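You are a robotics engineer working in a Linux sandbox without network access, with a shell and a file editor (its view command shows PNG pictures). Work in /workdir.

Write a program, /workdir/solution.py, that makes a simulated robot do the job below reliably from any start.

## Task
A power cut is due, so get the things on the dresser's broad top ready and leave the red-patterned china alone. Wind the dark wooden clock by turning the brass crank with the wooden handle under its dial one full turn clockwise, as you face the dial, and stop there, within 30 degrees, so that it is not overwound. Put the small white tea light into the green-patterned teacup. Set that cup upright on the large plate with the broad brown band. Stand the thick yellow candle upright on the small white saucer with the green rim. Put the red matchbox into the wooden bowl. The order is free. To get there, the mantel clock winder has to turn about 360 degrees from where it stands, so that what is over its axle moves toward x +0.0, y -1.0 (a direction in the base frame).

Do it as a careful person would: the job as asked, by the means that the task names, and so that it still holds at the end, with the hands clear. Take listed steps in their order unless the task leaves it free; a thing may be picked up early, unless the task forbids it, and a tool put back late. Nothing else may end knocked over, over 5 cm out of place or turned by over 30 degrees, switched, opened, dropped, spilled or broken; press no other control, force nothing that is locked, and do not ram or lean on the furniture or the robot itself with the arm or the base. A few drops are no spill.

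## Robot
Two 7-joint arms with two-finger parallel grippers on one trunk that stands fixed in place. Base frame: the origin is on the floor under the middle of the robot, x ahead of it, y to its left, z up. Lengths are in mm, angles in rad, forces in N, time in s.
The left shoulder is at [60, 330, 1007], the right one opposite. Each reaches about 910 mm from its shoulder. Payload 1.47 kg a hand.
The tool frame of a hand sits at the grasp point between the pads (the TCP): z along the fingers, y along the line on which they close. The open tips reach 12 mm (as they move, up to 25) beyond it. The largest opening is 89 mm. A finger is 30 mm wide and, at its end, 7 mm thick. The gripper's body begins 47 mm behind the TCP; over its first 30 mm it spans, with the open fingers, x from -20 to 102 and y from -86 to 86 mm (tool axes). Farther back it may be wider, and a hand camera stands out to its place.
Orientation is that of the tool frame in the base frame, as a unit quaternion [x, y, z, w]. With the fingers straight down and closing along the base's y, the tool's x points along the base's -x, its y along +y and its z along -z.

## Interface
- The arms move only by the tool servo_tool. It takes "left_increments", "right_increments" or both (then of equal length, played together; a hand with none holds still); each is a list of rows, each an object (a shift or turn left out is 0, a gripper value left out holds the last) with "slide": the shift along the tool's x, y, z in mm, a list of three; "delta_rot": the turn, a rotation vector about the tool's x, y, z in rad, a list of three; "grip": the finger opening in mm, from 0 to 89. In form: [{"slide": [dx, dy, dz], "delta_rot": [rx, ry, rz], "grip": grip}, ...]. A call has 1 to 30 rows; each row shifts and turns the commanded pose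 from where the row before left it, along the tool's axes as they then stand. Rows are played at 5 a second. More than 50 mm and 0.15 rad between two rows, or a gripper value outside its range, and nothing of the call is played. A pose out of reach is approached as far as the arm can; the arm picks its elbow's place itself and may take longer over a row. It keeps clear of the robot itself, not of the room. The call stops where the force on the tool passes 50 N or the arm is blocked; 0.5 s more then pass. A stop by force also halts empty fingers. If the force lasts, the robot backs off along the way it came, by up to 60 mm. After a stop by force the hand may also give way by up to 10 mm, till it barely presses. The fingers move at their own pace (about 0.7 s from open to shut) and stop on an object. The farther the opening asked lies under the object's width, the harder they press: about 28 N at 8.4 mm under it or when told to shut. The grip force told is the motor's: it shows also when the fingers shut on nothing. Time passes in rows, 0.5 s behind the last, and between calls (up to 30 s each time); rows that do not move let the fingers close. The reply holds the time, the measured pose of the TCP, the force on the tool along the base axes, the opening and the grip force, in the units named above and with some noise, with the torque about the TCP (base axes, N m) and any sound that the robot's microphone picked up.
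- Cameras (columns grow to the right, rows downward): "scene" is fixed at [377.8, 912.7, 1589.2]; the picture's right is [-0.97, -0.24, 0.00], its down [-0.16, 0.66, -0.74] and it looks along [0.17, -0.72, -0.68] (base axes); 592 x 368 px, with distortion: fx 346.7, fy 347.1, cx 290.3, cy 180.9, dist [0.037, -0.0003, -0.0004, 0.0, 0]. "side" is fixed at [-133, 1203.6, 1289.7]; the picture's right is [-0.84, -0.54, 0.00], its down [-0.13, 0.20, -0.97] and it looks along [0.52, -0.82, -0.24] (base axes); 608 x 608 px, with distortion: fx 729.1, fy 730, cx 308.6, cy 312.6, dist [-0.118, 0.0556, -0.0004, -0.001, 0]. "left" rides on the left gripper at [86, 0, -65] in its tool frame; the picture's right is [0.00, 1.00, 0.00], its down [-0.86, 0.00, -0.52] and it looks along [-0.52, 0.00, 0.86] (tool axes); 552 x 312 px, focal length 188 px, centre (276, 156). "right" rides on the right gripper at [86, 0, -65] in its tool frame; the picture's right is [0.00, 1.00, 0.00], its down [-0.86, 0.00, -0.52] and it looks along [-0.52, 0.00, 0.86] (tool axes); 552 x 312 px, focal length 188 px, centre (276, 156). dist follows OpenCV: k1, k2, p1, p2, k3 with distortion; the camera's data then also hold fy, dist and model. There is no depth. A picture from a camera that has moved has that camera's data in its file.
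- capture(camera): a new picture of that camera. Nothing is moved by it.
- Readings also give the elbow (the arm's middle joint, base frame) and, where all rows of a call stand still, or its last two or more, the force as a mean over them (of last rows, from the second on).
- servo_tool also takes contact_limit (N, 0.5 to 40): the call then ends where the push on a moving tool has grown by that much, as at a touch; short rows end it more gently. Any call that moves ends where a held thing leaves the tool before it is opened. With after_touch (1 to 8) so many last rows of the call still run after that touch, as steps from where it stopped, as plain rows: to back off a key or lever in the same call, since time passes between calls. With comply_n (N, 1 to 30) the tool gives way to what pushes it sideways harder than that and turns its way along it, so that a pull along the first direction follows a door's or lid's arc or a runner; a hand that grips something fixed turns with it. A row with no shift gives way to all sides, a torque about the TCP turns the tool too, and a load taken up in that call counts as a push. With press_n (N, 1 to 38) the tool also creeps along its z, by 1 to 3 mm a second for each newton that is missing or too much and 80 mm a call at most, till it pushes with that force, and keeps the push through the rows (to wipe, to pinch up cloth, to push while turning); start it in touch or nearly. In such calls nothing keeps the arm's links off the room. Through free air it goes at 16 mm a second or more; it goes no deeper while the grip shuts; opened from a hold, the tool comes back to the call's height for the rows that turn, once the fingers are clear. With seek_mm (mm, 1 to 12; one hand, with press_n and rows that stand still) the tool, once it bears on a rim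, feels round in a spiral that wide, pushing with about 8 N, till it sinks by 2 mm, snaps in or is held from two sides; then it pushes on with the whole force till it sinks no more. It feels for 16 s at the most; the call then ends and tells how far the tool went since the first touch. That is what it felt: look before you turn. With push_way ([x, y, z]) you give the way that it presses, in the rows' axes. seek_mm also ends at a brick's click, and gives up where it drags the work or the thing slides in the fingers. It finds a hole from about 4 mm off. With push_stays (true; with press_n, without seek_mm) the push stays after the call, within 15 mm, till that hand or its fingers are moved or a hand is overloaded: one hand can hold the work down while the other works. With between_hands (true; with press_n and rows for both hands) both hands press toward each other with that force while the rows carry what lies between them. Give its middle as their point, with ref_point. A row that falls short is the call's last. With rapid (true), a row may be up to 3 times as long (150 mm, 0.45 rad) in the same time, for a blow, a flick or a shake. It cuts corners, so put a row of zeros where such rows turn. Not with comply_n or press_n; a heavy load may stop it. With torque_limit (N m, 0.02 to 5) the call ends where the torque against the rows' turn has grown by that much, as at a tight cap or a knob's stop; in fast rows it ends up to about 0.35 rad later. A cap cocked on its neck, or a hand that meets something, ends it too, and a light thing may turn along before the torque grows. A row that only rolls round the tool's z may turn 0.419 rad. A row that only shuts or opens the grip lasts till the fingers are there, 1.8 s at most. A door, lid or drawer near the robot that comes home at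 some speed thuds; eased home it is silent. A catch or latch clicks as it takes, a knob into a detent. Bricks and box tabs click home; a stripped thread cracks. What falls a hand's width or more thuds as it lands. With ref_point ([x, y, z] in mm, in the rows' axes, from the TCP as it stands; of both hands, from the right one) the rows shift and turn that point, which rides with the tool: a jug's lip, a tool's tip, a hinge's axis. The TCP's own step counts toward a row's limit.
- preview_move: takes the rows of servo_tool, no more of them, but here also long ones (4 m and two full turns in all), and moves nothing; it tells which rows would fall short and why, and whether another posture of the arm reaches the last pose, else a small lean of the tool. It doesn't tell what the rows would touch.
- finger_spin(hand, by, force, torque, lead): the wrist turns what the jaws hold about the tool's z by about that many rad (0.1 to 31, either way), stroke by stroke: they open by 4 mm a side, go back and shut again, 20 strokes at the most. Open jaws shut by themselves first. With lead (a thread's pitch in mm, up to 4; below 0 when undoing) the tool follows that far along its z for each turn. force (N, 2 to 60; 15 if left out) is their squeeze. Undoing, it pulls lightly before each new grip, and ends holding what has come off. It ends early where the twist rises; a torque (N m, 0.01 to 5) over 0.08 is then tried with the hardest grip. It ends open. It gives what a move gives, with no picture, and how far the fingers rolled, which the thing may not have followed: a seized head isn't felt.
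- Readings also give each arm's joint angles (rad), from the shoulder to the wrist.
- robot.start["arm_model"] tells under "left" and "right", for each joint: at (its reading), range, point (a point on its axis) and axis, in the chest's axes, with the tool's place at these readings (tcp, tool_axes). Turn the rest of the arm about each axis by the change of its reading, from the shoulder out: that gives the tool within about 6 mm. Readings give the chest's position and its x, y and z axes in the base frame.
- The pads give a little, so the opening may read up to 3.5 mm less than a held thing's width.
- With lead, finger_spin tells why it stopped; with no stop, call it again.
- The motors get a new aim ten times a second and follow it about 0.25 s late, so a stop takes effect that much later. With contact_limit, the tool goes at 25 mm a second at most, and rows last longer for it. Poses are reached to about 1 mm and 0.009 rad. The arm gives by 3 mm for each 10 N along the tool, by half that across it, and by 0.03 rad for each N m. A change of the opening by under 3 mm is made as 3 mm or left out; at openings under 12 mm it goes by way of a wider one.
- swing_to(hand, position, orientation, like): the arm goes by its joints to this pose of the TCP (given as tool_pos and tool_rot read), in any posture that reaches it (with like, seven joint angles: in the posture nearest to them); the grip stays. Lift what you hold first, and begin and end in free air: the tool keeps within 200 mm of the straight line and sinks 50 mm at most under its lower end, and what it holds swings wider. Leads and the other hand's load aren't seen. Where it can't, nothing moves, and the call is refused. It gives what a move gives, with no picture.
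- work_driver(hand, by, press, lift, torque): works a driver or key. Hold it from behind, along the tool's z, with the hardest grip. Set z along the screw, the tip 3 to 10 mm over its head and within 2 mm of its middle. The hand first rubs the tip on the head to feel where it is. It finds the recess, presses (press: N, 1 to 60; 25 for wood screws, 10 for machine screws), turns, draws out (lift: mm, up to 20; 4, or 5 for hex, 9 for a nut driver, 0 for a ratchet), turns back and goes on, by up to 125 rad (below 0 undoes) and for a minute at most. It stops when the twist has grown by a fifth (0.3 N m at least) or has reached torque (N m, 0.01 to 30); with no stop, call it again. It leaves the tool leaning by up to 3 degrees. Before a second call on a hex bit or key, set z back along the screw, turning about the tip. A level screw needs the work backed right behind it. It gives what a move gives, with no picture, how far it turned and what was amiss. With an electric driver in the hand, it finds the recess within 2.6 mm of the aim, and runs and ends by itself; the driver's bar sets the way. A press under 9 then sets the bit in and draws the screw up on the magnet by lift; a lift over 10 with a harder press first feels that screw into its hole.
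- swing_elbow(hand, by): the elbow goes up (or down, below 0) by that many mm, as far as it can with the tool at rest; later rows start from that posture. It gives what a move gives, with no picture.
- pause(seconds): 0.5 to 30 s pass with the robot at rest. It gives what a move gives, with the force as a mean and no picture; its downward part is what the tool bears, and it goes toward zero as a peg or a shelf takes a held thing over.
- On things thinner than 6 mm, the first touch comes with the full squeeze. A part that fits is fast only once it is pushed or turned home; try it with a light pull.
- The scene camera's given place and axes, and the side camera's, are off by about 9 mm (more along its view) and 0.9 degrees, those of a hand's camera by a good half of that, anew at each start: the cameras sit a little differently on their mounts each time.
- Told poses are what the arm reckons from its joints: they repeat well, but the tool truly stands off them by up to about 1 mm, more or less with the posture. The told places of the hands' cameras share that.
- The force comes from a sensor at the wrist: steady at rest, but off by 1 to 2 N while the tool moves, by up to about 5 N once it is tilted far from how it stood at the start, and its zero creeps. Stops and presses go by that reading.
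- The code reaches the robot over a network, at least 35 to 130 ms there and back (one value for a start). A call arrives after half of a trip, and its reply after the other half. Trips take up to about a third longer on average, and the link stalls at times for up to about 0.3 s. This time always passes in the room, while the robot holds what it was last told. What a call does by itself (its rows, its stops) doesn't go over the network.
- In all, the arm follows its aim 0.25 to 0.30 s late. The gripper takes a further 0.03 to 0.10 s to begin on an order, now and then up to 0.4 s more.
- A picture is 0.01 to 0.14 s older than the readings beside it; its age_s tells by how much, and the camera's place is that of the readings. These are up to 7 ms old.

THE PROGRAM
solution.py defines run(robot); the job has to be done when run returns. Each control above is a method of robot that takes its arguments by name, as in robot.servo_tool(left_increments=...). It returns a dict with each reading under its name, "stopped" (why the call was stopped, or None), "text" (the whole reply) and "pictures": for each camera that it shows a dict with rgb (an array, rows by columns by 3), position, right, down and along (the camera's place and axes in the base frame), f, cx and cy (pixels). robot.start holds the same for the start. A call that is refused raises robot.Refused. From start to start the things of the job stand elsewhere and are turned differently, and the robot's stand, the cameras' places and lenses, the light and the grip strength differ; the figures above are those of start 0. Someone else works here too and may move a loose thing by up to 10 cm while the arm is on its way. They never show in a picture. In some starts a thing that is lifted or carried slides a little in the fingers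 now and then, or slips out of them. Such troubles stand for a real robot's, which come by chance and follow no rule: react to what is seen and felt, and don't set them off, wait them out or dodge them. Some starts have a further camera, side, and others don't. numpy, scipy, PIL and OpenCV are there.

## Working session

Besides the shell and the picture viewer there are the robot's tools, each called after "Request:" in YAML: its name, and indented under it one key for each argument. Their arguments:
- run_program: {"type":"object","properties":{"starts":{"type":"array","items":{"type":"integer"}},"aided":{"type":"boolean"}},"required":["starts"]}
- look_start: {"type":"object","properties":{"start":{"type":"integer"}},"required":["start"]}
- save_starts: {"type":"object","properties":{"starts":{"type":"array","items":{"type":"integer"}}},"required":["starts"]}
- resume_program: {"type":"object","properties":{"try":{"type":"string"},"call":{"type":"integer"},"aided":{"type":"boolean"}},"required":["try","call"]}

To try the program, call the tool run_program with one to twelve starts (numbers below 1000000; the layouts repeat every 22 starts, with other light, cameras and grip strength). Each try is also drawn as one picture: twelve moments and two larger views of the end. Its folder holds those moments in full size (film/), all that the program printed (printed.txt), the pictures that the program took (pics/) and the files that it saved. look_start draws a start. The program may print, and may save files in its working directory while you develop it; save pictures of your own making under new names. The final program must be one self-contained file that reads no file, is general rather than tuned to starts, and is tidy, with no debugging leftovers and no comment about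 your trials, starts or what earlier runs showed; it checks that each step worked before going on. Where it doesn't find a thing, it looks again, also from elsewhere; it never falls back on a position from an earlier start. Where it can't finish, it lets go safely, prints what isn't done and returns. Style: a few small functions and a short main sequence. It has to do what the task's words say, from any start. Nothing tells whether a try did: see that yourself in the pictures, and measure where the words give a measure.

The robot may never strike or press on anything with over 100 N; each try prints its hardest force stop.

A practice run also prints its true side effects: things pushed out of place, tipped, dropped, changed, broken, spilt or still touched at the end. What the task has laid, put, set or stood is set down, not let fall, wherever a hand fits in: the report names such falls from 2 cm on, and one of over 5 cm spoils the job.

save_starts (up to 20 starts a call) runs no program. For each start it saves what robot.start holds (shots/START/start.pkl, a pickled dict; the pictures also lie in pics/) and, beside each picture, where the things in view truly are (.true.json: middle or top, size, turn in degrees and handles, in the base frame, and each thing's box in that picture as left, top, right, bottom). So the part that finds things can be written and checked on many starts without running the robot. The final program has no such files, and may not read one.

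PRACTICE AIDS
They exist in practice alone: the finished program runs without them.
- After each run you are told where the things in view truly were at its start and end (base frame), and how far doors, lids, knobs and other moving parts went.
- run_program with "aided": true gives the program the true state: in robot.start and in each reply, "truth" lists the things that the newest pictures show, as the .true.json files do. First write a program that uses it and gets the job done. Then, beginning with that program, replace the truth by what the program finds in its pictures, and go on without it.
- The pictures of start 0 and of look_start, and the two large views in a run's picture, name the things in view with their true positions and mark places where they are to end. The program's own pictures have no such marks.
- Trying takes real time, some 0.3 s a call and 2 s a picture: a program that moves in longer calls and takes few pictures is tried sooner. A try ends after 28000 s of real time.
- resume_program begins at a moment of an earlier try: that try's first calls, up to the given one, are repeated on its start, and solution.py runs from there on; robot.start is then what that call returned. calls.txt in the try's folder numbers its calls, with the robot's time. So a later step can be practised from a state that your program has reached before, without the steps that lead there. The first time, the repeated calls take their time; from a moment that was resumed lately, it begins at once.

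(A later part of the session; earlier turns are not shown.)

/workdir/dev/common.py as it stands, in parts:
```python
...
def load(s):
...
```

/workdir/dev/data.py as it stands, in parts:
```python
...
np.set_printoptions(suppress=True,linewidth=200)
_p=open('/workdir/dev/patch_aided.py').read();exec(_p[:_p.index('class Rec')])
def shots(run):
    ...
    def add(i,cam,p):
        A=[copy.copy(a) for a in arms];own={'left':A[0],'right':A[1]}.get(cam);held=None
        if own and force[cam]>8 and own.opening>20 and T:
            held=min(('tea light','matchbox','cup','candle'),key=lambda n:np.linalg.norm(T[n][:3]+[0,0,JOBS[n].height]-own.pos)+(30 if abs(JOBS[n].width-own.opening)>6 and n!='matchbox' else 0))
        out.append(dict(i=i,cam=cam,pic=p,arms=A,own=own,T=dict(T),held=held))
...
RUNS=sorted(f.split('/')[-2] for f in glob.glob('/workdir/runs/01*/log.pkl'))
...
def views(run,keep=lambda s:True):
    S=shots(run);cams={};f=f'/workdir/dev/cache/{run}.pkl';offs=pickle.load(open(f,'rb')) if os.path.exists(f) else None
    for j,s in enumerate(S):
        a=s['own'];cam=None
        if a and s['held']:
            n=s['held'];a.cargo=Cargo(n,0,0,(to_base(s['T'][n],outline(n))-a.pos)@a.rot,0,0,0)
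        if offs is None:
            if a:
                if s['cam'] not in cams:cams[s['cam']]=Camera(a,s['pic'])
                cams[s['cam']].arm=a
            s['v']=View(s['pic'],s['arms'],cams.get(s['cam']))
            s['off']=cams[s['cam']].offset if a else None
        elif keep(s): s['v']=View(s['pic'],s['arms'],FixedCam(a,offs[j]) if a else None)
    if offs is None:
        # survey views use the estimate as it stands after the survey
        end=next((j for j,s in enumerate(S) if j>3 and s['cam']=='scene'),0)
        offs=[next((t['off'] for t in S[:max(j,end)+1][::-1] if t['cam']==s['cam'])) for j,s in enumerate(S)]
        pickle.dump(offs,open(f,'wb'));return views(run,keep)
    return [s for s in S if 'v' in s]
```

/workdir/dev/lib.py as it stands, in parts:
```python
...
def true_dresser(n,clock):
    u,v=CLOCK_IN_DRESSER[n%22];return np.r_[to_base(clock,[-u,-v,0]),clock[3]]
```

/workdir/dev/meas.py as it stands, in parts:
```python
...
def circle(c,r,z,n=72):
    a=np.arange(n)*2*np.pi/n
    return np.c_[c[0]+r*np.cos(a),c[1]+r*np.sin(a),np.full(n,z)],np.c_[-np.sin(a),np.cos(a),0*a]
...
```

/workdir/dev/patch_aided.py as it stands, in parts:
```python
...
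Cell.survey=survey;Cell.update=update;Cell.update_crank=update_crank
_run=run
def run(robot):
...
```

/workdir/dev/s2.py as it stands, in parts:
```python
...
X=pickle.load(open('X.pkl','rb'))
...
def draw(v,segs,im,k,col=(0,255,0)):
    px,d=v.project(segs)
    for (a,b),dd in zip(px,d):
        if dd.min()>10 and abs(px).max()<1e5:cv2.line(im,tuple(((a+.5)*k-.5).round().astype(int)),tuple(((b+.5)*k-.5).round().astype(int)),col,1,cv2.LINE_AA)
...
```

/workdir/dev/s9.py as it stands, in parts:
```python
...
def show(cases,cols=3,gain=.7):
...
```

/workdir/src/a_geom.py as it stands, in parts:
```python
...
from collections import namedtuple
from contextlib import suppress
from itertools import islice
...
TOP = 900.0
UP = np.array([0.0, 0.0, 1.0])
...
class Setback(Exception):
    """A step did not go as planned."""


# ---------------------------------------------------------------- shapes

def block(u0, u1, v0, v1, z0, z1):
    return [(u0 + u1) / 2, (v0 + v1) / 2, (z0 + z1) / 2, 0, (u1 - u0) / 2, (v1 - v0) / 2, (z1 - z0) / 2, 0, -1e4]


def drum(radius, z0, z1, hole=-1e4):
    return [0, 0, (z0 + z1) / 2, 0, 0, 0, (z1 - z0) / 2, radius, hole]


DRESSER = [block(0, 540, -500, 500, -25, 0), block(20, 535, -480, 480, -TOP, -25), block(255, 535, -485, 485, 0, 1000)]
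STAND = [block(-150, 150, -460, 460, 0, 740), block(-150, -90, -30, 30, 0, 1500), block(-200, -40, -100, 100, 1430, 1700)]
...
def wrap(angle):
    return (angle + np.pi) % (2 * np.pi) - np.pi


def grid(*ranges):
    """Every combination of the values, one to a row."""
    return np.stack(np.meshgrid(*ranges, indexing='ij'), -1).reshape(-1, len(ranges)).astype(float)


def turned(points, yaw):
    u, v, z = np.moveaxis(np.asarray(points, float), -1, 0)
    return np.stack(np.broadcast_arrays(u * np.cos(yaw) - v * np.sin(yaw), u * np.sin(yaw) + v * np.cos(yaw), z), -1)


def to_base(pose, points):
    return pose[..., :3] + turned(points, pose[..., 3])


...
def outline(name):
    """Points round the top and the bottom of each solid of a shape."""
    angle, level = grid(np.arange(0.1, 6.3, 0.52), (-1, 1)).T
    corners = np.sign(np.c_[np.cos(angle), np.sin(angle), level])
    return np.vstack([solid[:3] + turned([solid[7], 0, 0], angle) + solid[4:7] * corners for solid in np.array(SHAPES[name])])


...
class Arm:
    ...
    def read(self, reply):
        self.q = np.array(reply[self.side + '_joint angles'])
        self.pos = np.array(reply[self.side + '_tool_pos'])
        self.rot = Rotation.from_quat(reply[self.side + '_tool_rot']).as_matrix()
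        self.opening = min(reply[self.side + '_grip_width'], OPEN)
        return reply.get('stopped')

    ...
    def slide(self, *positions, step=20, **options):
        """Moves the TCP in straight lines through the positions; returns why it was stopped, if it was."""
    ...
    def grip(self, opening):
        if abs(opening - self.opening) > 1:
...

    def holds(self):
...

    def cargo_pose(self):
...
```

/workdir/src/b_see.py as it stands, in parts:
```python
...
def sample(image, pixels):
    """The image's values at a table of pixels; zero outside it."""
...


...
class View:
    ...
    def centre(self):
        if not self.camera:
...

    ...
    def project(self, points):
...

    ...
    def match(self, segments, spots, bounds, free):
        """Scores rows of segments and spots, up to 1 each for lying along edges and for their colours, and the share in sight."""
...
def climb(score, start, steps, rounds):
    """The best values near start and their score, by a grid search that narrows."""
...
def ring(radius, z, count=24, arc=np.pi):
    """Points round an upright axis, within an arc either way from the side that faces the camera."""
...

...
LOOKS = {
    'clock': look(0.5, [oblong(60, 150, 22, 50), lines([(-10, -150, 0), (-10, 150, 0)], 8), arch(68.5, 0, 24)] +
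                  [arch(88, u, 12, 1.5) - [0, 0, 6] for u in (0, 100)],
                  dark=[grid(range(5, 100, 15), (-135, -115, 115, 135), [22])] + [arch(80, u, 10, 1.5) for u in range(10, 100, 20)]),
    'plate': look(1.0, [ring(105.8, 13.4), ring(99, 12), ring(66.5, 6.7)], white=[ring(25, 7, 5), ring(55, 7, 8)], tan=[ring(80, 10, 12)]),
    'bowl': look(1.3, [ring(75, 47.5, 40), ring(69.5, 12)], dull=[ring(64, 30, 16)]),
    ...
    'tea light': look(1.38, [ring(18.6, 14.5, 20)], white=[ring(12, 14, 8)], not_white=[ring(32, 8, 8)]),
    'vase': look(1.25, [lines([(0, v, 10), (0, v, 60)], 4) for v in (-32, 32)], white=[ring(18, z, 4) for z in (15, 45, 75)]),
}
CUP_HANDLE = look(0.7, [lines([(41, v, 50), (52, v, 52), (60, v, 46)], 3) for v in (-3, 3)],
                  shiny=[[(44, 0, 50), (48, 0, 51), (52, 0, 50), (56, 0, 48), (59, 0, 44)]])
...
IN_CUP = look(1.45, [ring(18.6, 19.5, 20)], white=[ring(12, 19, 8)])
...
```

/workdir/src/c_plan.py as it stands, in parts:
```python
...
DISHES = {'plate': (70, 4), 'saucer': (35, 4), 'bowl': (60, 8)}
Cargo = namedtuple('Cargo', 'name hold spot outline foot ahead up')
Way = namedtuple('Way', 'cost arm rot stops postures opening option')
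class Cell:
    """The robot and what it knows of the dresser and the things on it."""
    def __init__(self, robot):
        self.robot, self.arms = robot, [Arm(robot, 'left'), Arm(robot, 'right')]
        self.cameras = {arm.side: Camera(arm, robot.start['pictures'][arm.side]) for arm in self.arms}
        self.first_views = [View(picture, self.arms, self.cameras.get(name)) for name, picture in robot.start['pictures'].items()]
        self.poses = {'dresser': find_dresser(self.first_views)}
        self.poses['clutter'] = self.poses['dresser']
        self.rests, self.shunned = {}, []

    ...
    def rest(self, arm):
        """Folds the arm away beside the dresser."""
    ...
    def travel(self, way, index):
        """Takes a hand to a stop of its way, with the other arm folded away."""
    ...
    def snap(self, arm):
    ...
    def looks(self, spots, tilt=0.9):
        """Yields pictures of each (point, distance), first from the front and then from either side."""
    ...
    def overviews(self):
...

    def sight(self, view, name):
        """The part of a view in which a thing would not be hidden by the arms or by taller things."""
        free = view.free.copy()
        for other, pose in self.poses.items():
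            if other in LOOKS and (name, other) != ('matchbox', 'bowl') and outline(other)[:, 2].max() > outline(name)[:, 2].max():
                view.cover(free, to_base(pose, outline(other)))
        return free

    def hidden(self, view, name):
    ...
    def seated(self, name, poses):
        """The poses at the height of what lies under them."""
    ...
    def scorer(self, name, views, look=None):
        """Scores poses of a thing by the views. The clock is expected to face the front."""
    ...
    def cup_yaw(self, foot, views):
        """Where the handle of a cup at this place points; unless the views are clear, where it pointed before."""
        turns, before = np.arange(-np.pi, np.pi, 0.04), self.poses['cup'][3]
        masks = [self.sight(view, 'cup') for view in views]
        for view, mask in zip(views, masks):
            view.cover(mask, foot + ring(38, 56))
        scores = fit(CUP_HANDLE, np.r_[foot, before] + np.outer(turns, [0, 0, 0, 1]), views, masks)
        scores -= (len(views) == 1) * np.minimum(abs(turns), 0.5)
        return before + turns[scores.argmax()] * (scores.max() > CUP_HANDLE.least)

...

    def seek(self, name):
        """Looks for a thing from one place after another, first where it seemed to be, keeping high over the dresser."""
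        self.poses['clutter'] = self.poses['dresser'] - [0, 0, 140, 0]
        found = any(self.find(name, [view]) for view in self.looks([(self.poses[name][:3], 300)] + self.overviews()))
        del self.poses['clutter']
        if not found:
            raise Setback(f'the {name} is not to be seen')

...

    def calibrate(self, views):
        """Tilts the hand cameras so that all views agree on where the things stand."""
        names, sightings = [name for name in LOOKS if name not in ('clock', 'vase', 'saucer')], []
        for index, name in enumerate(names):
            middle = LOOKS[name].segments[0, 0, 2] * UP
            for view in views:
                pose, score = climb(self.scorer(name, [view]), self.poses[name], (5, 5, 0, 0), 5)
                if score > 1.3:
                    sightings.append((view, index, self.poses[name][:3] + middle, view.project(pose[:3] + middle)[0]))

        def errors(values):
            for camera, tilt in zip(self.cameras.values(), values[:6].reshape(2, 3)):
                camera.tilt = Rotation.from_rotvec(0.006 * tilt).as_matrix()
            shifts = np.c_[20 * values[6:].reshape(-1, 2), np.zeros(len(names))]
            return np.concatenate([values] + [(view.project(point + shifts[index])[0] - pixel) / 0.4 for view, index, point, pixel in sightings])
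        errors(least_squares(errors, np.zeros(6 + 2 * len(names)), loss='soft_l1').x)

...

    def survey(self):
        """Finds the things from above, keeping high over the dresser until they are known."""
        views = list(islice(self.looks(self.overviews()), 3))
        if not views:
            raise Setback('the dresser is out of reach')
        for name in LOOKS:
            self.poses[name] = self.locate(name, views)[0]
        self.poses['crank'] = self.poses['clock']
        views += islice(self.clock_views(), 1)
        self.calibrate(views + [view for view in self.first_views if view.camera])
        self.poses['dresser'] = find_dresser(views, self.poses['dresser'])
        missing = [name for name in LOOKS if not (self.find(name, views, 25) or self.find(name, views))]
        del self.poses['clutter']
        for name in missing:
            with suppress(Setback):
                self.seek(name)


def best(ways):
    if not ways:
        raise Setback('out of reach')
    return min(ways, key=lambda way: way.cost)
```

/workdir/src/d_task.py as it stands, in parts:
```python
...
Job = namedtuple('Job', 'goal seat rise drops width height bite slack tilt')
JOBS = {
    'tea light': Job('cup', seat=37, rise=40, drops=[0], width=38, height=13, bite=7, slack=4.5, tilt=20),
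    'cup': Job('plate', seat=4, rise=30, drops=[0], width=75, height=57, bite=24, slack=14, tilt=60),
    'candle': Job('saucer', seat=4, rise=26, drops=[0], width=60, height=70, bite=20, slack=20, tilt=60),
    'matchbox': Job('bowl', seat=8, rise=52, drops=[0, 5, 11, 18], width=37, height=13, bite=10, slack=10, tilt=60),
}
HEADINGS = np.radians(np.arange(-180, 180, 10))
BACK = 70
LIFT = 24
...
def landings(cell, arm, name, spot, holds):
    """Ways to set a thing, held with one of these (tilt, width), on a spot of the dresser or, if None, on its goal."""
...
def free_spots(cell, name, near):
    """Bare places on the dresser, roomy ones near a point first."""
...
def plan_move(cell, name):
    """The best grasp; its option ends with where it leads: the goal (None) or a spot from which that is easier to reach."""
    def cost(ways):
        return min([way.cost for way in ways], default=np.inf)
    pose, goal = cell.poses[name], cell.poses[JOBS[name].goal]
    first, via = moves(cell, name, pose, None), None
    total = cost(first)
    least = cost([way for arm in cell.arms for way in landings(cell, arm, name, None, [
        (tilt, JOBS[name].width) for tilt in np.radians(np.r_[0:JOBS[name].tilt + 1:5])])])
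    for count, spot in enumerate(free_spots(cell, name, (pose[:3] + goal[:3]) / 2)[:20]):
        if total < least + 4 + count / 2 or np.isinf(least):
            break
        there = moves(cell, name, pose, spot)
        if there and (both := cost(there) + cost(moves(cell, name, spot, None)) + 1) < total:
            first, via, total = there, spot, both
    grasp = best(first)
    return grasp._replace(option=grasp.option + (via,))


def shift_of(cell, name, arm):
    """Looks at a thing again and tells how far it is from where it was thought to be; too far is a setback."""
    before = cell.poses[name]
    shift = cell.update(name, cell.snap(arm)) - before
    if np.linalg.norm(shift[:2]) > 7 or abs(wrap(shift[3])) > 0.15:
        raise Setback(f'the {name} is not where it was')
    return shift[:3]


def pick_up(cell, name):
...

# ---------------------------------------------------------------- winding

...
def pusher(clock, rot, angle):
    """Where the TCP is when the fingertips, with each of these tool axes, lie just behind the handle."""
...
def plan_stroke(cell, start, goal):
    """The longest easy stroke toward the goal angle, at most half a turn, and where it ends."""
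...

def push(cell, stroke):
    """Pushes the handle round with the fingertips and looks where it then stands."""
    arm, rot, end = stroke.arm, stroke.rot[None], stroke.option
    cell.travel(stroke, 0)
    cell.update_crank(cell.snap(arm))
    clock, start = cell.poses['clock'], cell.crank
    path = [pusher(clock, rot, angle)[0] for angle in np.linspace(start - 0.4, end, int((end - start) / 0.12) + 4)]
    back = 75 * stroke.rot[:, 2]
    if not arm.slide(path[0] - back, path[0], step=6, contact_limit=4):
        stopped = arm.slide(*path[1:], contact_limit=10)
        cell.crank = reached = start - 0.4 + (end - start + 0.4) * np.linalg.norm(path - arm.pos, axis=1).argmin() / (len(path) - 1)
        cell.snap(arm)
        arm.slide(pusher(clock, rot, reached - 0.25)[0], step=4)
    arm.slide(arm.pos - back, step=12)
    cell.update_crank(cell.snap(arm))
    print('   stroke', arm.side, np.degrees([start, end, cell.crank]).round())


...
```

```bash
cd /workdir; python - <<'E'
s=open('src/a_geom.py').read()
s=s.replace("DRESSER = [block(0, 540, -500, 500, -25, 0), block(20, 535, -480, 480, -TOP, -25), block(255, 535, -485, 485, 0, 1000)]",
"DRESSER = [block(6, 540, -500, 500, -25, 0), block(26, 535, -480, 480, -TOP, -25), block(260, 535, -485, 485, 0, 1000)]")
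s=s.replace("block(0, 540, -500, 500, 0, 246)]","block(0, 540, -500, 500, 0, 246)]")
open('src/a_geom.py','w').write(s)
s=open('src/b_see.py').read()
s=s.replace("white=[ring(18, z, 4) for z in (15, 45, 75)]),","white=[ring(18, z, 4) for z in (15, 45, 75)],\n                 not_white=[grid([0], (-48, 48), (10, 30, 50))]),")
open('src/b_see.py','w').write(s)
s=open('src/c_plan.py').read()
a=s.index("    def seek");b=s.index("    def calibrate")
s=s[:a]+'''    def check(self, name, view):
        """Finds a thing again and gives how far it is from where it was thought to be; too far is a setback."""
        before = self.poses[name]
        if not self.find(name, [view], 120):
            self.lost.add(name)
            raise Setback(f'the {name} is not in sight')
        shift = self.poses[name] - before
        if np.linalg.norm(shift[:2]) > 7 or abs(shift[3]) > 0.15:
            raise Setback(f'the {name} is not where it was')
        return shift[:3]

    def seek(self, name):
        """Looks for a lost thing from one place after another, first where it seemed to be, keeping off the dresser."""
        if name in self.lost:
            self.poses['clutter'] = self.poses['dresser'] - [0, 0, 140, 0]
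            found = any(self.find(name, [view]) for view in self.looks([(self.poses[name][:3], 300)] + self.overviews()))
            del self.poses['clutter']
            if not found:
                raise Setback(f'the {name} is nowhere to be seen')
            self.lost.remove(name)

    def refresh(self, views):
        """Finds each thing again, near its last place if it is there, and seeks those that the views do not show."""
        self.lost = {name for name in LOOKS if name in self.poses and not (self.find(name, views, 25) or self.find(name, views))}
        self.poses.pop('clutter', None)
        for name in sorted(self.lost):
            with suppress(Setback):
                self.seek(name)

'''+s[b:]
a=s.index("        missing = [name");b=s.index("def best(")
s=s[:a]+'''        self.refresh(views)


'''+s[b:]
s=s.replace("""        views = list(islice(self.looks(self.overviews()), 3))
        if not views:
            raise Setback('the dresser is out of reach')
""","""        views = self.overlook()
""")
s=s.replace("""    def sight(self""","""    def overlook(self):
        views = list(islice(self.looks(self.overviews()), 3))
        if not views:
            raise Setback('the dresser is out of reach')
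        return views

    def sight(self""")
s=s.replace("self.rests, self.shunned = {}, []","self.rests, self.shunned, self.lost = {}, [], set()")
s=s.replace("'name hold spot outline foot ahead up'","'name hold outline foot ahead up'")
s=s.replace("before + turns[scores.argmax()] * (scores.max() > CUP_HANDLE.least)","before + turns[scores.argmax()] * (scores.max() > CUP_HANDLE.least)")
open('src/c_plan.py','w').write(s)

s=open('src/d_task.py').read()
a=s.index("def shift_of");b=s.index("# ---------------------------------------------------------------- winding")
s=s[:a]+'''def pick_up(cell, grasp, name):
    """Closes in on a thing, looking at it on the way, grips it and lifts it."""
    arm, (tilt, width), target = grasp.arm, grasp.option, grasp.stops[0]
    cell.travel(grasp, 1)
    try:
        for back in (BACK, BACK / 2):
            target = target + cell.check(name, cell.snap(arm))
            if arm.slide(*(target - np.outer([back, back - BACK / 2], grasp.rot[:, 2])), step=6, contact_limit=4):
                cell.shunned.append(grasp.rot)
                raise Setback(f'the fingers met something beside the {name}')
        arm.grip(width - 12)
        if abs(arm.opening - width) > 6:
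            cell.shunned.append(grasp.rot)
            raise Setback(f'the {name} was missed')
    except Setback:
        arm.grip(grasp.opening)
        arm.slide(grasp.stops[1], step=12)
        raise
    pose = cell.poses[name]
    arm.cargo = Cargo(name, (tilt, width), (to_base(pose, outline(name)) - arm.pos) @ arm.rot,
                      *np.vstack([pose[:3] - arm.pos, turned([1, 0, 0], pose[3]), UP]) @ arm.rot)
    with suppress(Setback):
        arm.slide(arm.pos + LIFT * UP, step=8)


def aim(cell, landing, goal):
    """With the load over its goal, tells how far off the goal is. If the load hides it, looks from farther away."""
    view = cell.snap(landing.arm)
    if cell.hidden(view, goal):
        view = next(cell.looks([(cell.poses[goal][:3], 260)]), view)
        cell.travel(landing, 2)
    return cell.check(goal, view)


def release(cell, arm, opening):
    cell.poses[arm.cargo.name], arm.cargo = arm.cargo_pose(), None
    arm.grip(opening)


def set_down(cell, arm, spot):
    """Lowers the load on a spot of the dresser or, if None, on its goal, lets go and looks at the result."""
    name, goal = arm.cargo.name, JOBS[arm.cargo.name].goal if spot is None else None
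    cell.seek(goal)
    landing = best(landings(cell, arm, name, spot, [arm.cargo.hold]))
    cell.travel(landing, 2)
    target, back, above = landing.stops + (aim(cell, landing, goal) if goal else 0)
    arm.slide(above)
    arm.slide(target - (0 if goal == 'cup' or landing.option[2] else 10) * UP, step=3, contact_limit=3)
    if not arm.holds() or arm.pos[2] > target[2] + 16:
        cell.shunned.append(landing.rot)
        arm.slide(above)
        raise Setback(f'the {name} did not come down as planned')
    release(cell, arm, landing.opening)
    if goal == 'cup':
        arm.grip(28)
    arm.slide(arm.pos + back - target, step=12)
    view = cell.snap(arm)
    if goal == 'cup' and cell.locate('cup', [view], 6, IN_CUP)[1] > IN_CUP.least:
        del cell.poses[name]
    else:
        cell.check(name, view)


def deliver(cell, arm, spot):
    """Sets the load down as planned or else on a bare place; at worst, lowers it where it is until it touches."""
    name = arm.cargo.name
    for place in [spot] * 3 + free_spots(cell, name, arm.pos)[:15]:
        if arm.cargo and arm.holds():
            with reported(name):
                set_down(cell, arm, place)
    if arm.cargo:
        print(f'{name}: ' + ('no place to set it down' if arm.holds() else 'slipped out of the fingers'))
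        cell.lost.add(name)
        if arm.holds():
            with suppress(Setback):
                arm.slide(arm.pos + (TOP - 10 - arm.cargo_pose()[2]) * UP, step=5, contact_limit=3)
        release(cell, arm, arm.opening + 8 * arm.holds())
        cell.poses[name] = cell.seated(name, cell.poses[name])


def is_on(cell, name, dish):
    return name not in cell.lost and np.linalg.norm((cell.poses[name] - cell.poses[dish])[:2]) < NEAR[dish]


def put(cell, name):
    """Brings a thing to its goal, starting over after a setback; tells whether it is there."""
    goal, cell.shunned = JOBS[name].goal, []
    for _ in range(8):
        if name not in cell.poses or (goal != 'cup' and is_on(cell, name, goal)):
            return True
        with reported(name):
            cell.seek(name)
            cell.seek(goal)
            if goal == 'saucer' and is_on(cell, 'cup', goal):
                raise Setback('the saucer is not free')
            if goal == 'cup' or not is_on(cell, name, goal):
                grasp, spot = plan_move(cell, name)
                pick_up(cell, grasp, name)
                deliver(cell, grasp.arm, spot)
    return False


'''+s[b:]
s=s.replace('''    """The best grasp; its option ends with where it leads: the goal (None) or a spot from which that is easier to reach."""''','''    """The best grasp and where it leads: to the goal (None), or to a spot from which that is easier to reach."""''')
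s=s.replace("""    grasp = best(first)
    return grasp._replace(option=grasp.option + (via,))
""","""    return best(first), via
""")
s=s.replace("HEADINGS = ","NEAR = {'plate': 35, 'saucer': 18, 'bowl': 48}\nHEADINGS = ")
a=s.index("def push(")
s=s[:a]+'''def push(cell, stroke, start):
    """Pushes the handle round with the fingertips and draws them back."""
    arm, rot, end, clock = stroke.arm, stroke.rot[None], stroke.option, cell.poses['clock']
    angles = np.linspace(start - 0.4, end, int((end - start) / 0.12) + 4)
    path = np.array([pusher(clock, rot, angle)[0] for angle in angles])
    cell.travel(stroke, 0)
    try:
        stopped = arm.slide(stroke.stops[0], path[0], step=6, contact_limit=4)
        if not stopped:
            stopped = arm.slide(*path[1:], contact_limit=10)
            reached = angles[np.linalg.norm(path - arm.pos, axis=1).argmin()]
            arm.slide(pusher(clock, rot, reached - 0.25)[0], step=4)
    finally:
        arm.slide(arm.pos - 75 * stroke.rot[:, 2], step=12)
    if stopped:
        raise Setback('the fingers were stopped')


def wind(cell):
    """Turns the crank once round, looking at it after each stroke; tells whether it stands where it should."""
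    angle, cell.shunned = cell.read_crank(0), []
    goal = angle + 2 * np.pi
    for _ in range(10):
        if angle > goal - 0.25:
            break
        stroke = plan_stroke(cell, angle, goal - 0.05)
        with reported('clock'):
            push(cell, stroke, angle)
        before, angle = angle, cell.read_crank((angle + stroke.option) / 2)
        if angle < before + 0.2:
            cell.shunned.append(stroke.rot)
    return abs(angle - goal) < 0.5


def run(robot):
    cell, undone = Cell(robot), [*JOBS, 'clock']
    with reported('dresser'):
        cell.survey()
        undone = [name for name in JOBS if not put(cell, name)] + ['clock']
        with reported('clock'):
            if wind(cell):
                undone.pop()
        cell.refresh(cell.overlook())
        undone = [name for name in JOBS if not put(cell, name)] + [name for name in undone if name not in JOBS]
    for arm in cell.arms:
        with reported(arm.side + ' arm'):
            cell.rest(arm)
    print('Not done: ' + ', '.join(undone) if undone else 'All done.')
'''
a=s.index("JOBS = {");b=s.index("NEAR =")
s=s[:a]+'''JOBS = {
    'tea light': Job('cup', seat=37, rise=40, drops=[0], width=38, height=13, bite=7, slack=4.5, tilt=20),
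    'matchbox': Job('bowl', seat=8, rise=52, drops=[0, 5, 11, 18], width=37, height=13, bite=10, slack=10, tilt=60),
    'cup': Job('plate', seat=4, rise=30, drops=[0], width=75, height=57, bite=24, slack=14, tilt=60),
    'candle': Job('saucer', seat=4, rise=26, drops=[0], width=60, height=70, bite=20, slack=20, tilt=60),
}
'''+s[b:]
open('src/d_task.py','w').write(s)
s=open('src/a_geom.py').read()
s=s.replace("from contextlib import suppress","from contextlib import contextmanager, suppress")
s=s.replace('''    """A step did not go as planned."""
''','''    """A step did not go as planned."""


@contextmanager
def reported(subject):
    """Prints a setback and carries on."""
    try:
        yield
    except Setback as setback:
        print(f'{subject}: {setback}')
''')
open('src/a_geom.py','w').write(s)
s=open('dev/data.py').read()
s=s.replace("Cargo(n,0,0,(","Cargo(n,0,(")
open('dev/data.py','w').write(s)

s=open('dev/patch_aided.py').read()
a=s.index("def survey(self)")
open('dev/patch_log.py','w').write(s[:a]+'''_find=Cell.find;_read=Cell.read_crank;_locate=Cell.locate;_release=release;_plan=plan_move
def locate(self,*a):
    self.last=_locate(self,*a);return self.last
def find(self,name,views,reach=None,look=None):
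    ok=_find(self,name,views,reach,look);T=self.robot.truth.get(name);e=self.last[0]-(T if T is not None else self.last[0])
    d=np.linalg.norm(e[:2]);least=(look or LOOKS[name]).least
    if name=='cup' and T is not None and ok and abs(wrap(self.poses[name][3]-T[3]))>.2:print('   handle off',len(self.robot.log),round(np.degrees(wrap(self.poses[name][3]-T[3]))))
    if not ok or d>(4.5 if len(views)==1 else 12) or self.last[1]<least+.04:print('   find',len(self.robot.log),name,len(views),reach,ok,'err',e[:3].round().tolist(),'score',round(self.last[1],2))
    return ok
def read_crank(self,expected):
    a=_read(self,expected);print('   crank',round(np.degrees(a)),round(np.degrees(self.robot.truth.get('crank',0))));return a
def plan_move(cell,name):
    g,spot=_plan(cell,name);print('   plan',len(cell.robot.log),name,g.arm.side,round(np.degrees(g.option[0])),g.option[1],round(g.cost,1),'relay'*(spot is not None));return g,spot
Cell.find=find;Cell.read_crank=read_crank;Cell.locate=locate
'''+s[s.index("_run=run"):])
E
sh dev/build.sh log; cd dev; cat > s12.py <<'E'
from s2 import *
for run,i in((14,154),(14,139),(18,38),(18,84),(0,42),(13,62)):
    run='010_start%d'%run;s=views(run,lambda s:s['own'] and s['i']==i)[0];T=s['T'];c=Cell.__new__(Cell);c.poses={k:p for k,p in T.items() if k!='crank'};c.poses['dresser']=true_dresser(int(run[9:]),T['clock'])
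    print(run,c.locate('cup',[s['v']],6,IN_CUP)[1],c.locate('cup',[s['v']],6,IN_CUP)[0]-T['cup'])
E
python s12.py
```

```text
1112 solution.py
010_start14 1.2845127695374294 [-4.56535077  1.09661963  0.          0.17453293]
010_start14 1.2484625604560018 [-11.90305734  -8.73594911   0.          -0.17453293]
010_start18 1.7079983793724505 [ 0.82470854  0.9874286   0.         -0.17453293]
010_start18 1.6316872081374334 [ 1.64872735  1.30981881  0.         -0.27925268]
010_start0 1.6970326778633975 [ 1.60150548  0.70612787  0.         -0.17453293]
010_start13 1.7021652784312273 [ 2.25613201 -2.92962105  0.         -0.17453293]
```

Request:
run_program:
  starts: [14,25,26,27]
  aided: true

```text
start 14: the program ran to its end; ended at 543 s after 337 calls; force stops 0; side effects: none; picture: runs/011_start14/film.png
truly, at the start (base frame, mm): mantel clock winder middle [520.0, 430.0, 951.0], turned to 0.0 degrees (shut 0.0, open 360.0); tea light middle [510.0, 312.0, 907.0], turned 4.0 degrees; teacup middle [622.0, 37.0, 932.0], turned 10.0 degrees; brown-rimmed plate middle [832.0, -93.0, 908.0], turned 96.0 degrees; candle middle [556.0, -236.0, 945.0], turned -131.0 degrees; saucer middle [611.0, 35.0, 905.0], turned 8.0 degrees; matchbox middle [550.0, -327.0, 908.0], turned -97.0 degrees; wooden dish middle [911.0, 255.0, 923.0], turned -4.0 degrees; mantel clock middle [616.0, 430.0, 1022.0], turned -90.0 degrees
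truly, at the end (base frame, mm): mantel clock winder middle [520.0, 428.0, 951.0], turned to 356.7 degrees (shut 0.0, open 360.0); tea light middle [510.0, 312.0, 907.0], turned 4.0 degrees; teacup middle [843.0, -98.0, 932.0], turned -27.0 degrees; brown-rimmed plate middle [832.0, -93.0, 908.0], turned 96.0 degrees; candle middle [611.0, 34.0, 949.0], turned -95.0 degrees; saucer middle [611.0, 35.0, 905.0], turned 8.0 degrees; matchbox middle [911.0, 256.0, 916.0], turned -60.0 degrees; wooden dish middle [911.0, 255.0, 923.0], turned -4.0 degrees
truly, parts that move: mantel clock winder turns from 0 (shut) to 360 (open) degrees: 0 at the start, 0 to 356.7 on the way, 356.7 at the end; dresser left drawer slides from 0 (shut) to 336 (open) mm: 0 at the start, 0 to 0 on the way, 0 at the end; dresser right drawer slides from 0 (shut) to 336 (open) mm: 0 at the start, 0 to 0 on the way, 0 at the end
   plan 20 tea light left 0 38.0 4.0 
   find 28 tea light 1 120 False err [-18.0, 82.0, 0.0] score 1.13
tea light: the tea light is not in sight
   plan 37 tea light left 0 38.0 3.7 
   find 48 tea light 1 120 False err [-17.0, 84.0, 0.0] score 1.13
tea light: the tea light is not in sight
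   plan 58 tea light left 0 38.0 3.7 
   find 69 tea light 1 120 False err [-18.0, 85.0, 0.0] score 1.11
tea light: the tea light is not in sight
   plan 78 tea light left 0 38.0 3.8 
   find 88 tea light 1 120 False err [-23.0, 114.0, 0.0] score 1.06
tea light: the tea light is not in sight
   plan 97 tea light left 0 38.0 3.8 
   find 108 tea light 1 120 False err [1.0, 0.0, 0.0] score 1.17
tea light: the tea light is not in sight
   plan 117 tea light left 0 38.0 3.8 
   find 128 tea light 1 120 False err [-16.0, 82.0, 0.0] score 1.12
tea light: the tea light is not in sight
   plan 138 tea light left 0 38.0 4.0 
   find 148 tea light 1 120 False err [0.0, -0.0, 0.0] score 1.17
tea light: the tea light is not in sight
   plan 157 tea light left 0 38.0 3.9 
   find 167 tea light 1 120 False err [-16.0, 85.0, 0.0] score 1.13
tea light: the tea light is not in sight
   plan 168 matchbox left 60 60 5.5 
   plan 211 cup right 55 75.0 1.9 
   swing off [ 0.    0.   -0.05 -0.02 -0.27  0.01  0.26]
   plan 244 candle right 10 60.0 0.2 
candle: the candle is not where it was
   plan 251 candle right 10 60.0 0.2 
   crank 0 0
   swing off [-0.07 -0.01  0.06 -0.   -0.09 -0.    0.07]
   crank 85 78
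   crank 276 281
   crank 356 357
   handle off 333 46
tea light: out of reach
tea light: out of reach
tea light: out of reach
tea light: out of reach
tea light: out of reach
tea light: out of reach
tea light: out of reach
tea light: out of reach
Not done: tea light
calls 337 real 583 cpu 55

start 25: the program ran to its end; ended at 313 s after 189 calls; force stops 0; side effects: none; picture: runs/011_start25/film.png
truly, at the start (base frame, mm): mantel clock winder middle [452.0, 230.0, 951.0], turned to 0.0 degrees (shut 0.0, open 360.0); tea light middle [584.0, -36.0, 907.0], turned -6.0 degrees; teacup middle [554.0, -163.0, 932.0], turned 10.0 degrees; brown-rimmed plate middle [618.0, -330.0, 908.0], turned 0.0 degrees; candle middle [650.0, -520.0, 945.0], turned -54.0 degrees; saucer middle [543.0, -165.0, 905.0], turned 8.0 degrees; matchbox middle [779.0, -478.0, 908.0], turned 150.0 degrees; wooden dish middle [856.0, -13.0, 923.0], turned 99.0 degrees; mantel clock middle [548.0, 230.0, 1022.0], turned -90.0 degrees; pencil middle [670.0, 150.0, 993.0], turned 180.0 degrees; pencil middle [683.0, 137.0, 993.0], turned -90.0 degrees; pencil middle [683.0, 163.0, 993.0], turned 90.0 degrees; pencil middle [696.0, 150.0, 993.0], turned 0.0 degrees; pencil vase middle [683.0, 150.0, 963.0], turned 0.0 degrees
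truly, at the end (base frame, mm): mantel clock winder middle [452.0, 229.0, 951.0], turned to 356.9 degrees (shut 0.0, open 360.0); tea light middle [619.0, -330.0, 918.0], turned -73.0 degrees; teacup middle [631.0, -333.0, 932.0], turned -15.0 degrees; brown-rimmed plate middle [618.0, -330.0, 908.0], turned 0.0 degrees; candle middle [543.0, -167.0, 949.0], turned -68.0 degrees; saucer middle [543.0, -165.0, 905.0], turned 8.0 degrees; matchbox middle [869.0, -9.0, 916.0], turned -158.0 degrees; wooden dish middle [856.0, -13.0, 923.0], turned 99.0 degrees
truly, parts that move: mantel clock winder turns from 0 (shut) to 360 (open) degrees: 0 at the start, 0 to 356.9 on the way, 356.9 at the end; dresser left drawer slides from 0 (shut) to 336 (open) mm: 0 at the start, 0 to 0 on the way, 0 at the end; dresser right drawer slides from 0 (shut) to 336 (open) mm: 0 at the start, 0 to 0 on the way, 0 at the end
   plan 22 tea light right 0 38.0 1.1 
   plan 45 matchbox right 45 37 5.9 
matchbox: the matchbox is not where it was
   plan 63 cup right 0 75.0 0.2 
   plan 80 candle right 0 60.0 0.3 
candle: the saucer is not where it was
   find 106 clock 1 120 True err [-12.0, -3.0, 0.0] score 1.56
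   crank 4 0
   swing off [-0.4   0.17  0.47 -0.02  0.08 -0.05 -0.25]
   crank 139 124
   crank 324 326
   crank 356 357
All done.
calls 189 real 370 cpu 39

start 26: the program ran to its end; ended at 262 s after 153 calls; force stops 0; side effects: none; picture: runs/011_start26/film.png
truly, at the start (base frame, mm): mantel clock winder middle [571.0, 230.0, 951.0], turned to 0.0 degrees (shut 0.0, open 360.0); tea light middle [540.0, -81.0, 907.0], turned -8.0 degrees; teacup middle [673.0, -163.0, 932.0], turned 10.0 degrees; brown-rimmed plate middle [806.0, -402.0, 908.0], turned 14.0 degrees; candle middle [626.0, -522.0, 945.0], turned 62.0 degrees; saucer middle [662.0, -165.0, 905.0], turned 8.0 degrees; matchbox middle [558.0, -425.0, 908.0], turned 128.0 degrees; wooden dish middle [886.0, -21.0, 923.0], turned -34.0 degrees; mantel clock middle [667.0, 230.0, 1022.0], turned -90.0 degrees
truly, at the end (base frame, mm): mantel clock winder middle [571.0, 227.0, 952.0], turned to 353.5 degrees (shut 0.0, open 360.0); tea light middle [808.0, -402.0, 918.0], turned -39.0 degrees; teacup middle [819.0, -404.0, 932.0], turned -11.0 degrees; brown-rimmed plate middle [806.0, -402.0, 908.0], turned 14.0 degrees; candle middle [661.0, -165.0, 949.0], turned 142.0 degrees; saucer middle [662.0, -165.0, 905.0], turned 8.0 degrees; matchbox middle [887.0, -19.0, 916.0], turned -170.0 degrees; wooden dish middle [886.0, -21.0, 923.0], turned -34.0 degrees
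truly, parts that move: mantel clock winder turns from 0 (shut) to 360 (open) degrees: 0 at the start, 0 to 353.5 on the way, 353.5 at the end; dresser left drawer slides from 0 (shut) to 336 (open) mm: 0 at the start, 0 to 0 on the way, 0 at the end; dresser right drawer slides from 0 (shut) to 336 (open) mm: 0 at the start, 0 to 0 on the way, 0 at the end
   find 22 vase 4 25 True err [8.0, 23.0, 0.0] score 1.61
   plan 22 tea light right 0 38.0 1.2 
   plan 41 matchbox right 55 37 3.9 
   swing off [-0.06  0.    0.01 -0.   -0.25 -0.    0.21]
   plan 64 cup right 50 75.0 1.4 
   plan 90 candle right 10 60.0 0.2 
   crank -1 0
   crank 195 196
   crank 352 354
   handle off 150 106
All done.
calls 153 real 319 cpu 37

start 27: the program ran to its end; ended at 252 s after 147 calls; force stops 0; side effects: none; picture: runs/011_start27/film.png
truly, at the start (base frame, mm): mantel clock winder middle [728.0, 44.0, 951.0], turned to 0.0 degrees (shut 0.0, open 360.0); tea light middle [631.0, -164.0, 907.0], turned -16.0 degrees; teacup middle [523.0, -306.0, 932.0], turned -35.0 degrees; brown-rimmed plate middle [400.0, -473.0, 908.0], turned 59.0 degrees; candle middle [290.0, -619.0, 945.0], turned -109.0 degrees; saucer middle [513.0, -300.0, 905.0], turned -37.0 degrees; matchbox middle [522.0, -622.0, 908.0], turned -141.0 degrees; wooden dish middle [716.0, -399.0, 923.0], turned -81.0 degrees
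truly, at the end (base frame, mm): mantel clock winder middle [726.0, 42.0, 952.0], turned to 351.8 degrees (shut 0.0, open 360.0); tea light middle [401.0, -476.0, 918.0], turned 26.0 degrees; teacup middle [409.0, -483.0, 932.0], turned -44.0 degrees; brown-rimmed plate middle [400.0, -473.0, 908.0], turned 59.0 degrees; candle middle [514.0, -299.0, 949.0], turned -59.0 degrees; saucer middle [513.0, -300.0, 905.0], turned -37.0 degrees; matchbox middle [716.0, -399.0, 916.0], turned -110.0 degrees; wooden dish middle [716.0, -399.0, 923.0], turned -81.0 degrees; teacup middle [486.0, -800.0, 1202.0], turned -165.0 degrees; saucer middle [497.0, -797.0, 1176.0], turned -116.0 degrees
truly, parts that move: mantel clock winder turns from 0 (shut) to 360 (open) degrees: 0 at the start, 0 to 351.8 on the way, 351.8 at the end; dresser left drawer slides from 0 (shut) to 336 (open) mm: 0 at the start, 0 to 0 on the way, 0 at the end; dresser right drawer slides from 0 (shut) to 336 (open) mm: 0 at the start, 0 to 0 on the way, 0 at the end
   handle off 15 122
   plan 15 tea light right 0 38.0 1.2 
tea light: the tea light is not where it was
   plan 28 tea light right 0 38.0 1.1 
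   handle off 38 120
   plan 44 matchbox right 25 60 1.4 
   plan 60 cup right 0 75.0 0.2 
cup: the cup is not where it was
   plan 64 cup right 0 75.0 0.1 
   plan 78 candle right 0 60.0 0.1 
   crank -2 0
   crank 197 197
   swing off [ 0.05 -0.01 -0.04  0.01  0.09 -0.01 -0.09]
   crank 351 352
   swing off [-0.05  0.    0.03  0.01 -0.1  -0.    0.09]
All done.
calls 147 real 304 cpu 38
```

```bash
cd /workdir/dev; cat > s9.py <<'E'
from s2 import *
import sys
def cell_at(run,i):
    s=views(run,lambda s:s['own'] and s['i']==i)[0];v=s['v'];T=s['T']
    if (run,s['cam']) in X:v.camera.tilt=Rotation.from_rotvec(X[run,s['cam']][3:]/300).as_matrix()
    f=f'/workdir/runs/{run}/tilt.pkl'
    if os.path.exists(f):v.camera.tilt=pickle.load(open(f,'rb'))[s['cam']]
    c=Cell.__new__(Cell);c.poses={k:p for k,p in T.items() if k!='crank' and k!=s['held']};c.poses['dresser']=true_dresser(int(run.split('start')[1]),T['clock']);c.lost=set()
    return c,v,T
def show(cases,cols=3,gain=.7):
  out=[]
  for run,i,n in cases:
    c,v,T=cell_at(run,i);lk={'face':CLOCK_FACE,'handle':CUP_HANDLE}.get(n) or LOOKS[n];n={'face':'clock','handle':'cup'}.get(n,n)
    m=c.sight(v,n);p=T[n].copy();print(run,i,n,c.scorer(n,[v],lk)(p[None]).round(2),climb(c.scorer(n,[v],lk),p,(1,1,0,0),3)[1].round(2))
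    if n not in YAWS and lk is not CUP_HANDLE:p[3]=np.arctan2(*(p[:2]-v.centre[:2])[::-1])
    im=(255*(v.rgb/255)**gain*(.6+.4*m[...,None])).astype(np.uint8);sg=to_base(p,lk[0]);a=v.match(sg[:,None],sg[:,:1],np.array([[[-9]*3,[9]*3]]),1+0*m)[0]-.98
    for g,aa in zip(sg,a):draw(v,np.array([[g[0]*.7+g[1]*.3,g[0]*.3+g[1]*.7]]),im,1,(0,255,0) if aa>.3 else (255,0,0) if aa<-.1 else (0,100,255))
    sp=to_base(p,lk[1]);col=sample(v.colour,v.project(sp)[0][None])[0];b=lk[2];l=np.minimum(col-b[:,0],b[:,1]-col).min(1)
    for q,ll in zip(v.project(sp)[0],l):
        if abs(q).max()<1e4:cv2.circle(im,tuple(q.round().astype(int)),1,(0,255,0) if ll>0 else (255,0,0),-1)
    out.append(im)
  while len(out)%cols:out.append(out[0]*0)
  cv2.imwrite('/tmp/a.png',np.vstack([np.hstack(out[i:i+cols]) for i in range(0,len(out),cols)])[...,::-1])
if __name__=='__main__':
    A=[a.split(',') for a in sys.argv[1:]];show([(f'{a[0]}_start{a[1]}',int(a[2]),a[3]) for a in A])
E
ls ../runs/011_start25/pics | grep png | tr '\n' ' '; ls ../runs/011_start27/pics | grep png | head -12| tr '\n' ' '; python s9.py '011,14,28,tea light' 011,25,106,face 011,27,38,handle
```

```text
000_left.png 000_right.png 000_scene.png 000_side.png 008_left.png 011_left.png 019_right.png 028_left.png 038_right.png 041_right.png 049_right.png 057_right.png 061_right.png 063_right.png 073_right.png 079_right.png 084_right.png 086_right.png 093_right.png 099_right.png 103_right.png 105_right.png 113_right.png 115_right.png 121_right.png 129_left.png 161_left.png 182_left.png 203_left.png 209_left.png 211_left.png 220_right.png 223_scene.png 000_left.png 000_right.png 000_scene.png 000_side.png 009_left.png 013_left.png 015_left.png 019_left.png 032_right.png 034_right.png 038_right.png 040_right.png 011_start14 28 tea light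 [0.88] 0.9
011_start25 106 clock [1.55] 1.59
011_start27 38 cup [0.] 0.0
```

View /tmp/a.png

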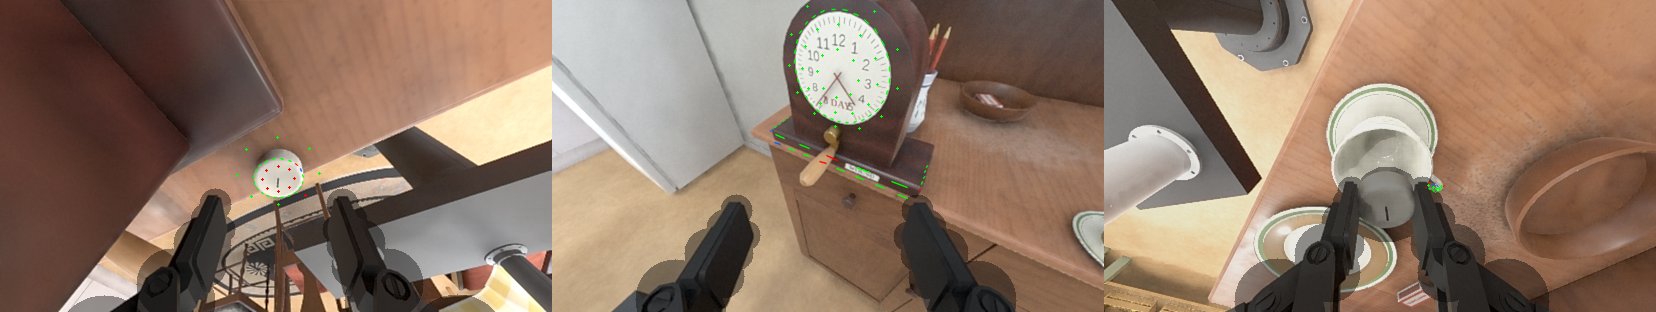

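```bash
cd /workdir; head -32 runs/011_start25/calls.txt | cut -c1-150; tail -2 runs/011_start25/calls.txt | cut -c1-150; cat dev/show.py
```

```text
1 5.3 s swing_to
2 7.0 s swing_to
3 8.7 s swing_to
4 11.1 s swing_to
5 13.4 s swing_to
6 13.4 s capture
7 16.2 s swing_to
8 16.2 s capture
9 18.2 s swing_to
10 20.4 s swing_to
11 21.9 s swing_to
12 22.8 s swing_to
13 24.4 s swing_to
14 25.8 s swing_to
15 25.8 s capture
16 38.2 s swing_to
17 39.6 s swing_to
18 42.1 s swing_to
19 44.0 s swing_to
20 45.3 s swing_to
21 46.5 s swing_to
22 46.6 s capture
23 51.8 s swing_to
24 53.5 s swing_to
25 55.1 s swing_to
26 55.9 s swing_to
27 57.1 s servo_tool
28 58.7 s swing_to
29 60.4 s swing_to
30 60.4 s capture
31 62.9 s servo_tool
32 63.0 s capture
188 313.0 s swing_to
189 313.0 s capture
import pickle,sys,numpy as np
np.set_printoptions(suppress=True,linewidth=200)
st,log=pickle.load(open(f'/workdir/runs/{sys.argv[1]}/log.pkl','rb'))
a,b=int(sys.argv[2]),int(sys.argv[3])
for i,(n,k,r) in list(enumerate(log,1))[a-1:b]:
    if n=='capture': print(i,'cap',k['camera']);continue
    h=k.get('hand') or ('left' if 'left_increments' in k else 'right')
    if n=='swing_to': d='swing '+str(np.round(k['like'],2))
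    else:
        rows=k[h+'_increments'];d='grip %.0f'%rows[0]['grip'] if 'grip' in rows[0] else 'slide %s n%d cl%s'%(np.sum([x['slide'] for x in rows],0).round(),len(rows),k.get('contact_limit'))
    print(i,h[0],d,'->',np.round(r[h+'_tool_pos']),np.round(r[h+'_joint angles'],2),r[h+'_grip_width'],np.round(r[h+'_ft_force']),(r['stopped'] or '')[:40])
```

```bash
cd /workdir/dev; sed -i "s/        self.colour = colour - np.median(colour\[(abs(redness - usual) < 0.05) \& (self.free > 0)\], 0)/        self.ref = np.median(colour[(abs(redness - usual) < 0.05) \& (self.free > 0)], 0)\n        self.colour = colour - self.ref/" ../src/b_see.py; cat > s13.py <<'E'
from s2 import *
A=[];B=[]
for run in RUNS:
    refs={};rows=[]
    for s in views(run,lambda s:s['own']):
        v=s['v'];T=s['T'];refs.setdefault(s['cam'],[]).append(v.ref);r=np.median(refs[s['cam']],0);w=[]
        c=Cell.__new__(Cell);c.poses={k:p for k,p in T.items() if k!='crank' and k!=s['held']}
        for n,pts in(('plate',ring(50,7,12)),('tea light',ring(10,14,8)),('cup',ring(33,55,12))):
            if n==s['held'] or np.linalg.norm(T[n][:3]-v.centre)>450:continue
            px=v.project((T[n][:3]+pts)[None])[0];f=sample(c.sight(v,n),px)[0]>.9
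            if f.mean()>.5:col=np.median(sample(v.colour,px)[0][f],0);A.append(col);B.append(col+v.ref-r)
    for k,r in refs.items():
        if run[:3]=='011':print(run,k,len(r),np.percentile(r,[0,25,50,75,100],axis=0).T.round(2).tolist())
for x in(A,B):print(np.percentile(x,[0,1,5,50,95,99,100],axis=0).T.round(2))
E
python s13.py
```

```text
011_start14 right 19 [[-0.14, -0.11, -0.1, -0.1, -0.09], [-0.9, -0.76, -0.72, -0.72, -0.63], [3.92, 4.3, 4.42, 4.49, 4.61]]
011_start14 left 31 [[-0.27, -0.21, -0.15, -0.1, -0.09], [-0.91, -0.83, -0.7, -0.68, -0.66], [3.64, 3.84, 4.15, 4.27, 4.48]]
011_start25 right 20 [[-0.13, -0.13, -0.12, -0.1, -0.09], [-0.87, -0.82, -0.71, -0.68, -0.64], [3.81, 4.21, 4.38, 4.43, 4.55]]
011_start25 left 10 [[-0.11, -0.1, -0.1, -0.1, -0.09], [-0.75, -0.71, -0.7, -0.69, -0.68], [4.05, 4.12, 4.21, 4.23, 4.26]]
011_start26 right 26 [[-0.09, -0.08, -0.07, -0.06, -0.05], [-0.83, -0.75, -0.73, -0.69, -0.59], [3.89, 4.22, 4.32, 4.46, 4.7]]
011_start26 left 3 [[-0.1, -0.09, -0.09, -0.09, -0.08], [-0.79, -0.78, -0.78, -0.78, -0.78], [4.16, 4.18, 4.19, 4.23, 4.27]]
011_start27 right 20 [[-0.13, -0.1, -0.09, -0.09, -0.07], [-0.87, -0.82, -0.8, -0.75, -0.68], [4.15, 4.37, 4.51, 4.63, 4.72]]
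011_start27 left 11 [[-0.11, -0.11, -0.1, -0.1, -0.07], [-0.94, -0.87, -0.84, -0.8, -0.78], [4.25, 4.26, 4.37, 4.41, 4.51]]
[[ 0.08  0.12  0.14  0.17  0.2   0.3   0.3 ]
 [ 0.46  0.5   0.53  0.63  0.76  0.8   0.83]
 [-0.01  0.11  0.27  0.82  1.33  1.59  1.85]]
[[0.09 0.13 0.14 0.16 0.19 0.22 0.23]
 [0.52 0.55 0.58 0.67 0.75 0.77 0.82]
 [0.23 0.3  0.39 0.88 1.3  1.49 1.53]]
```

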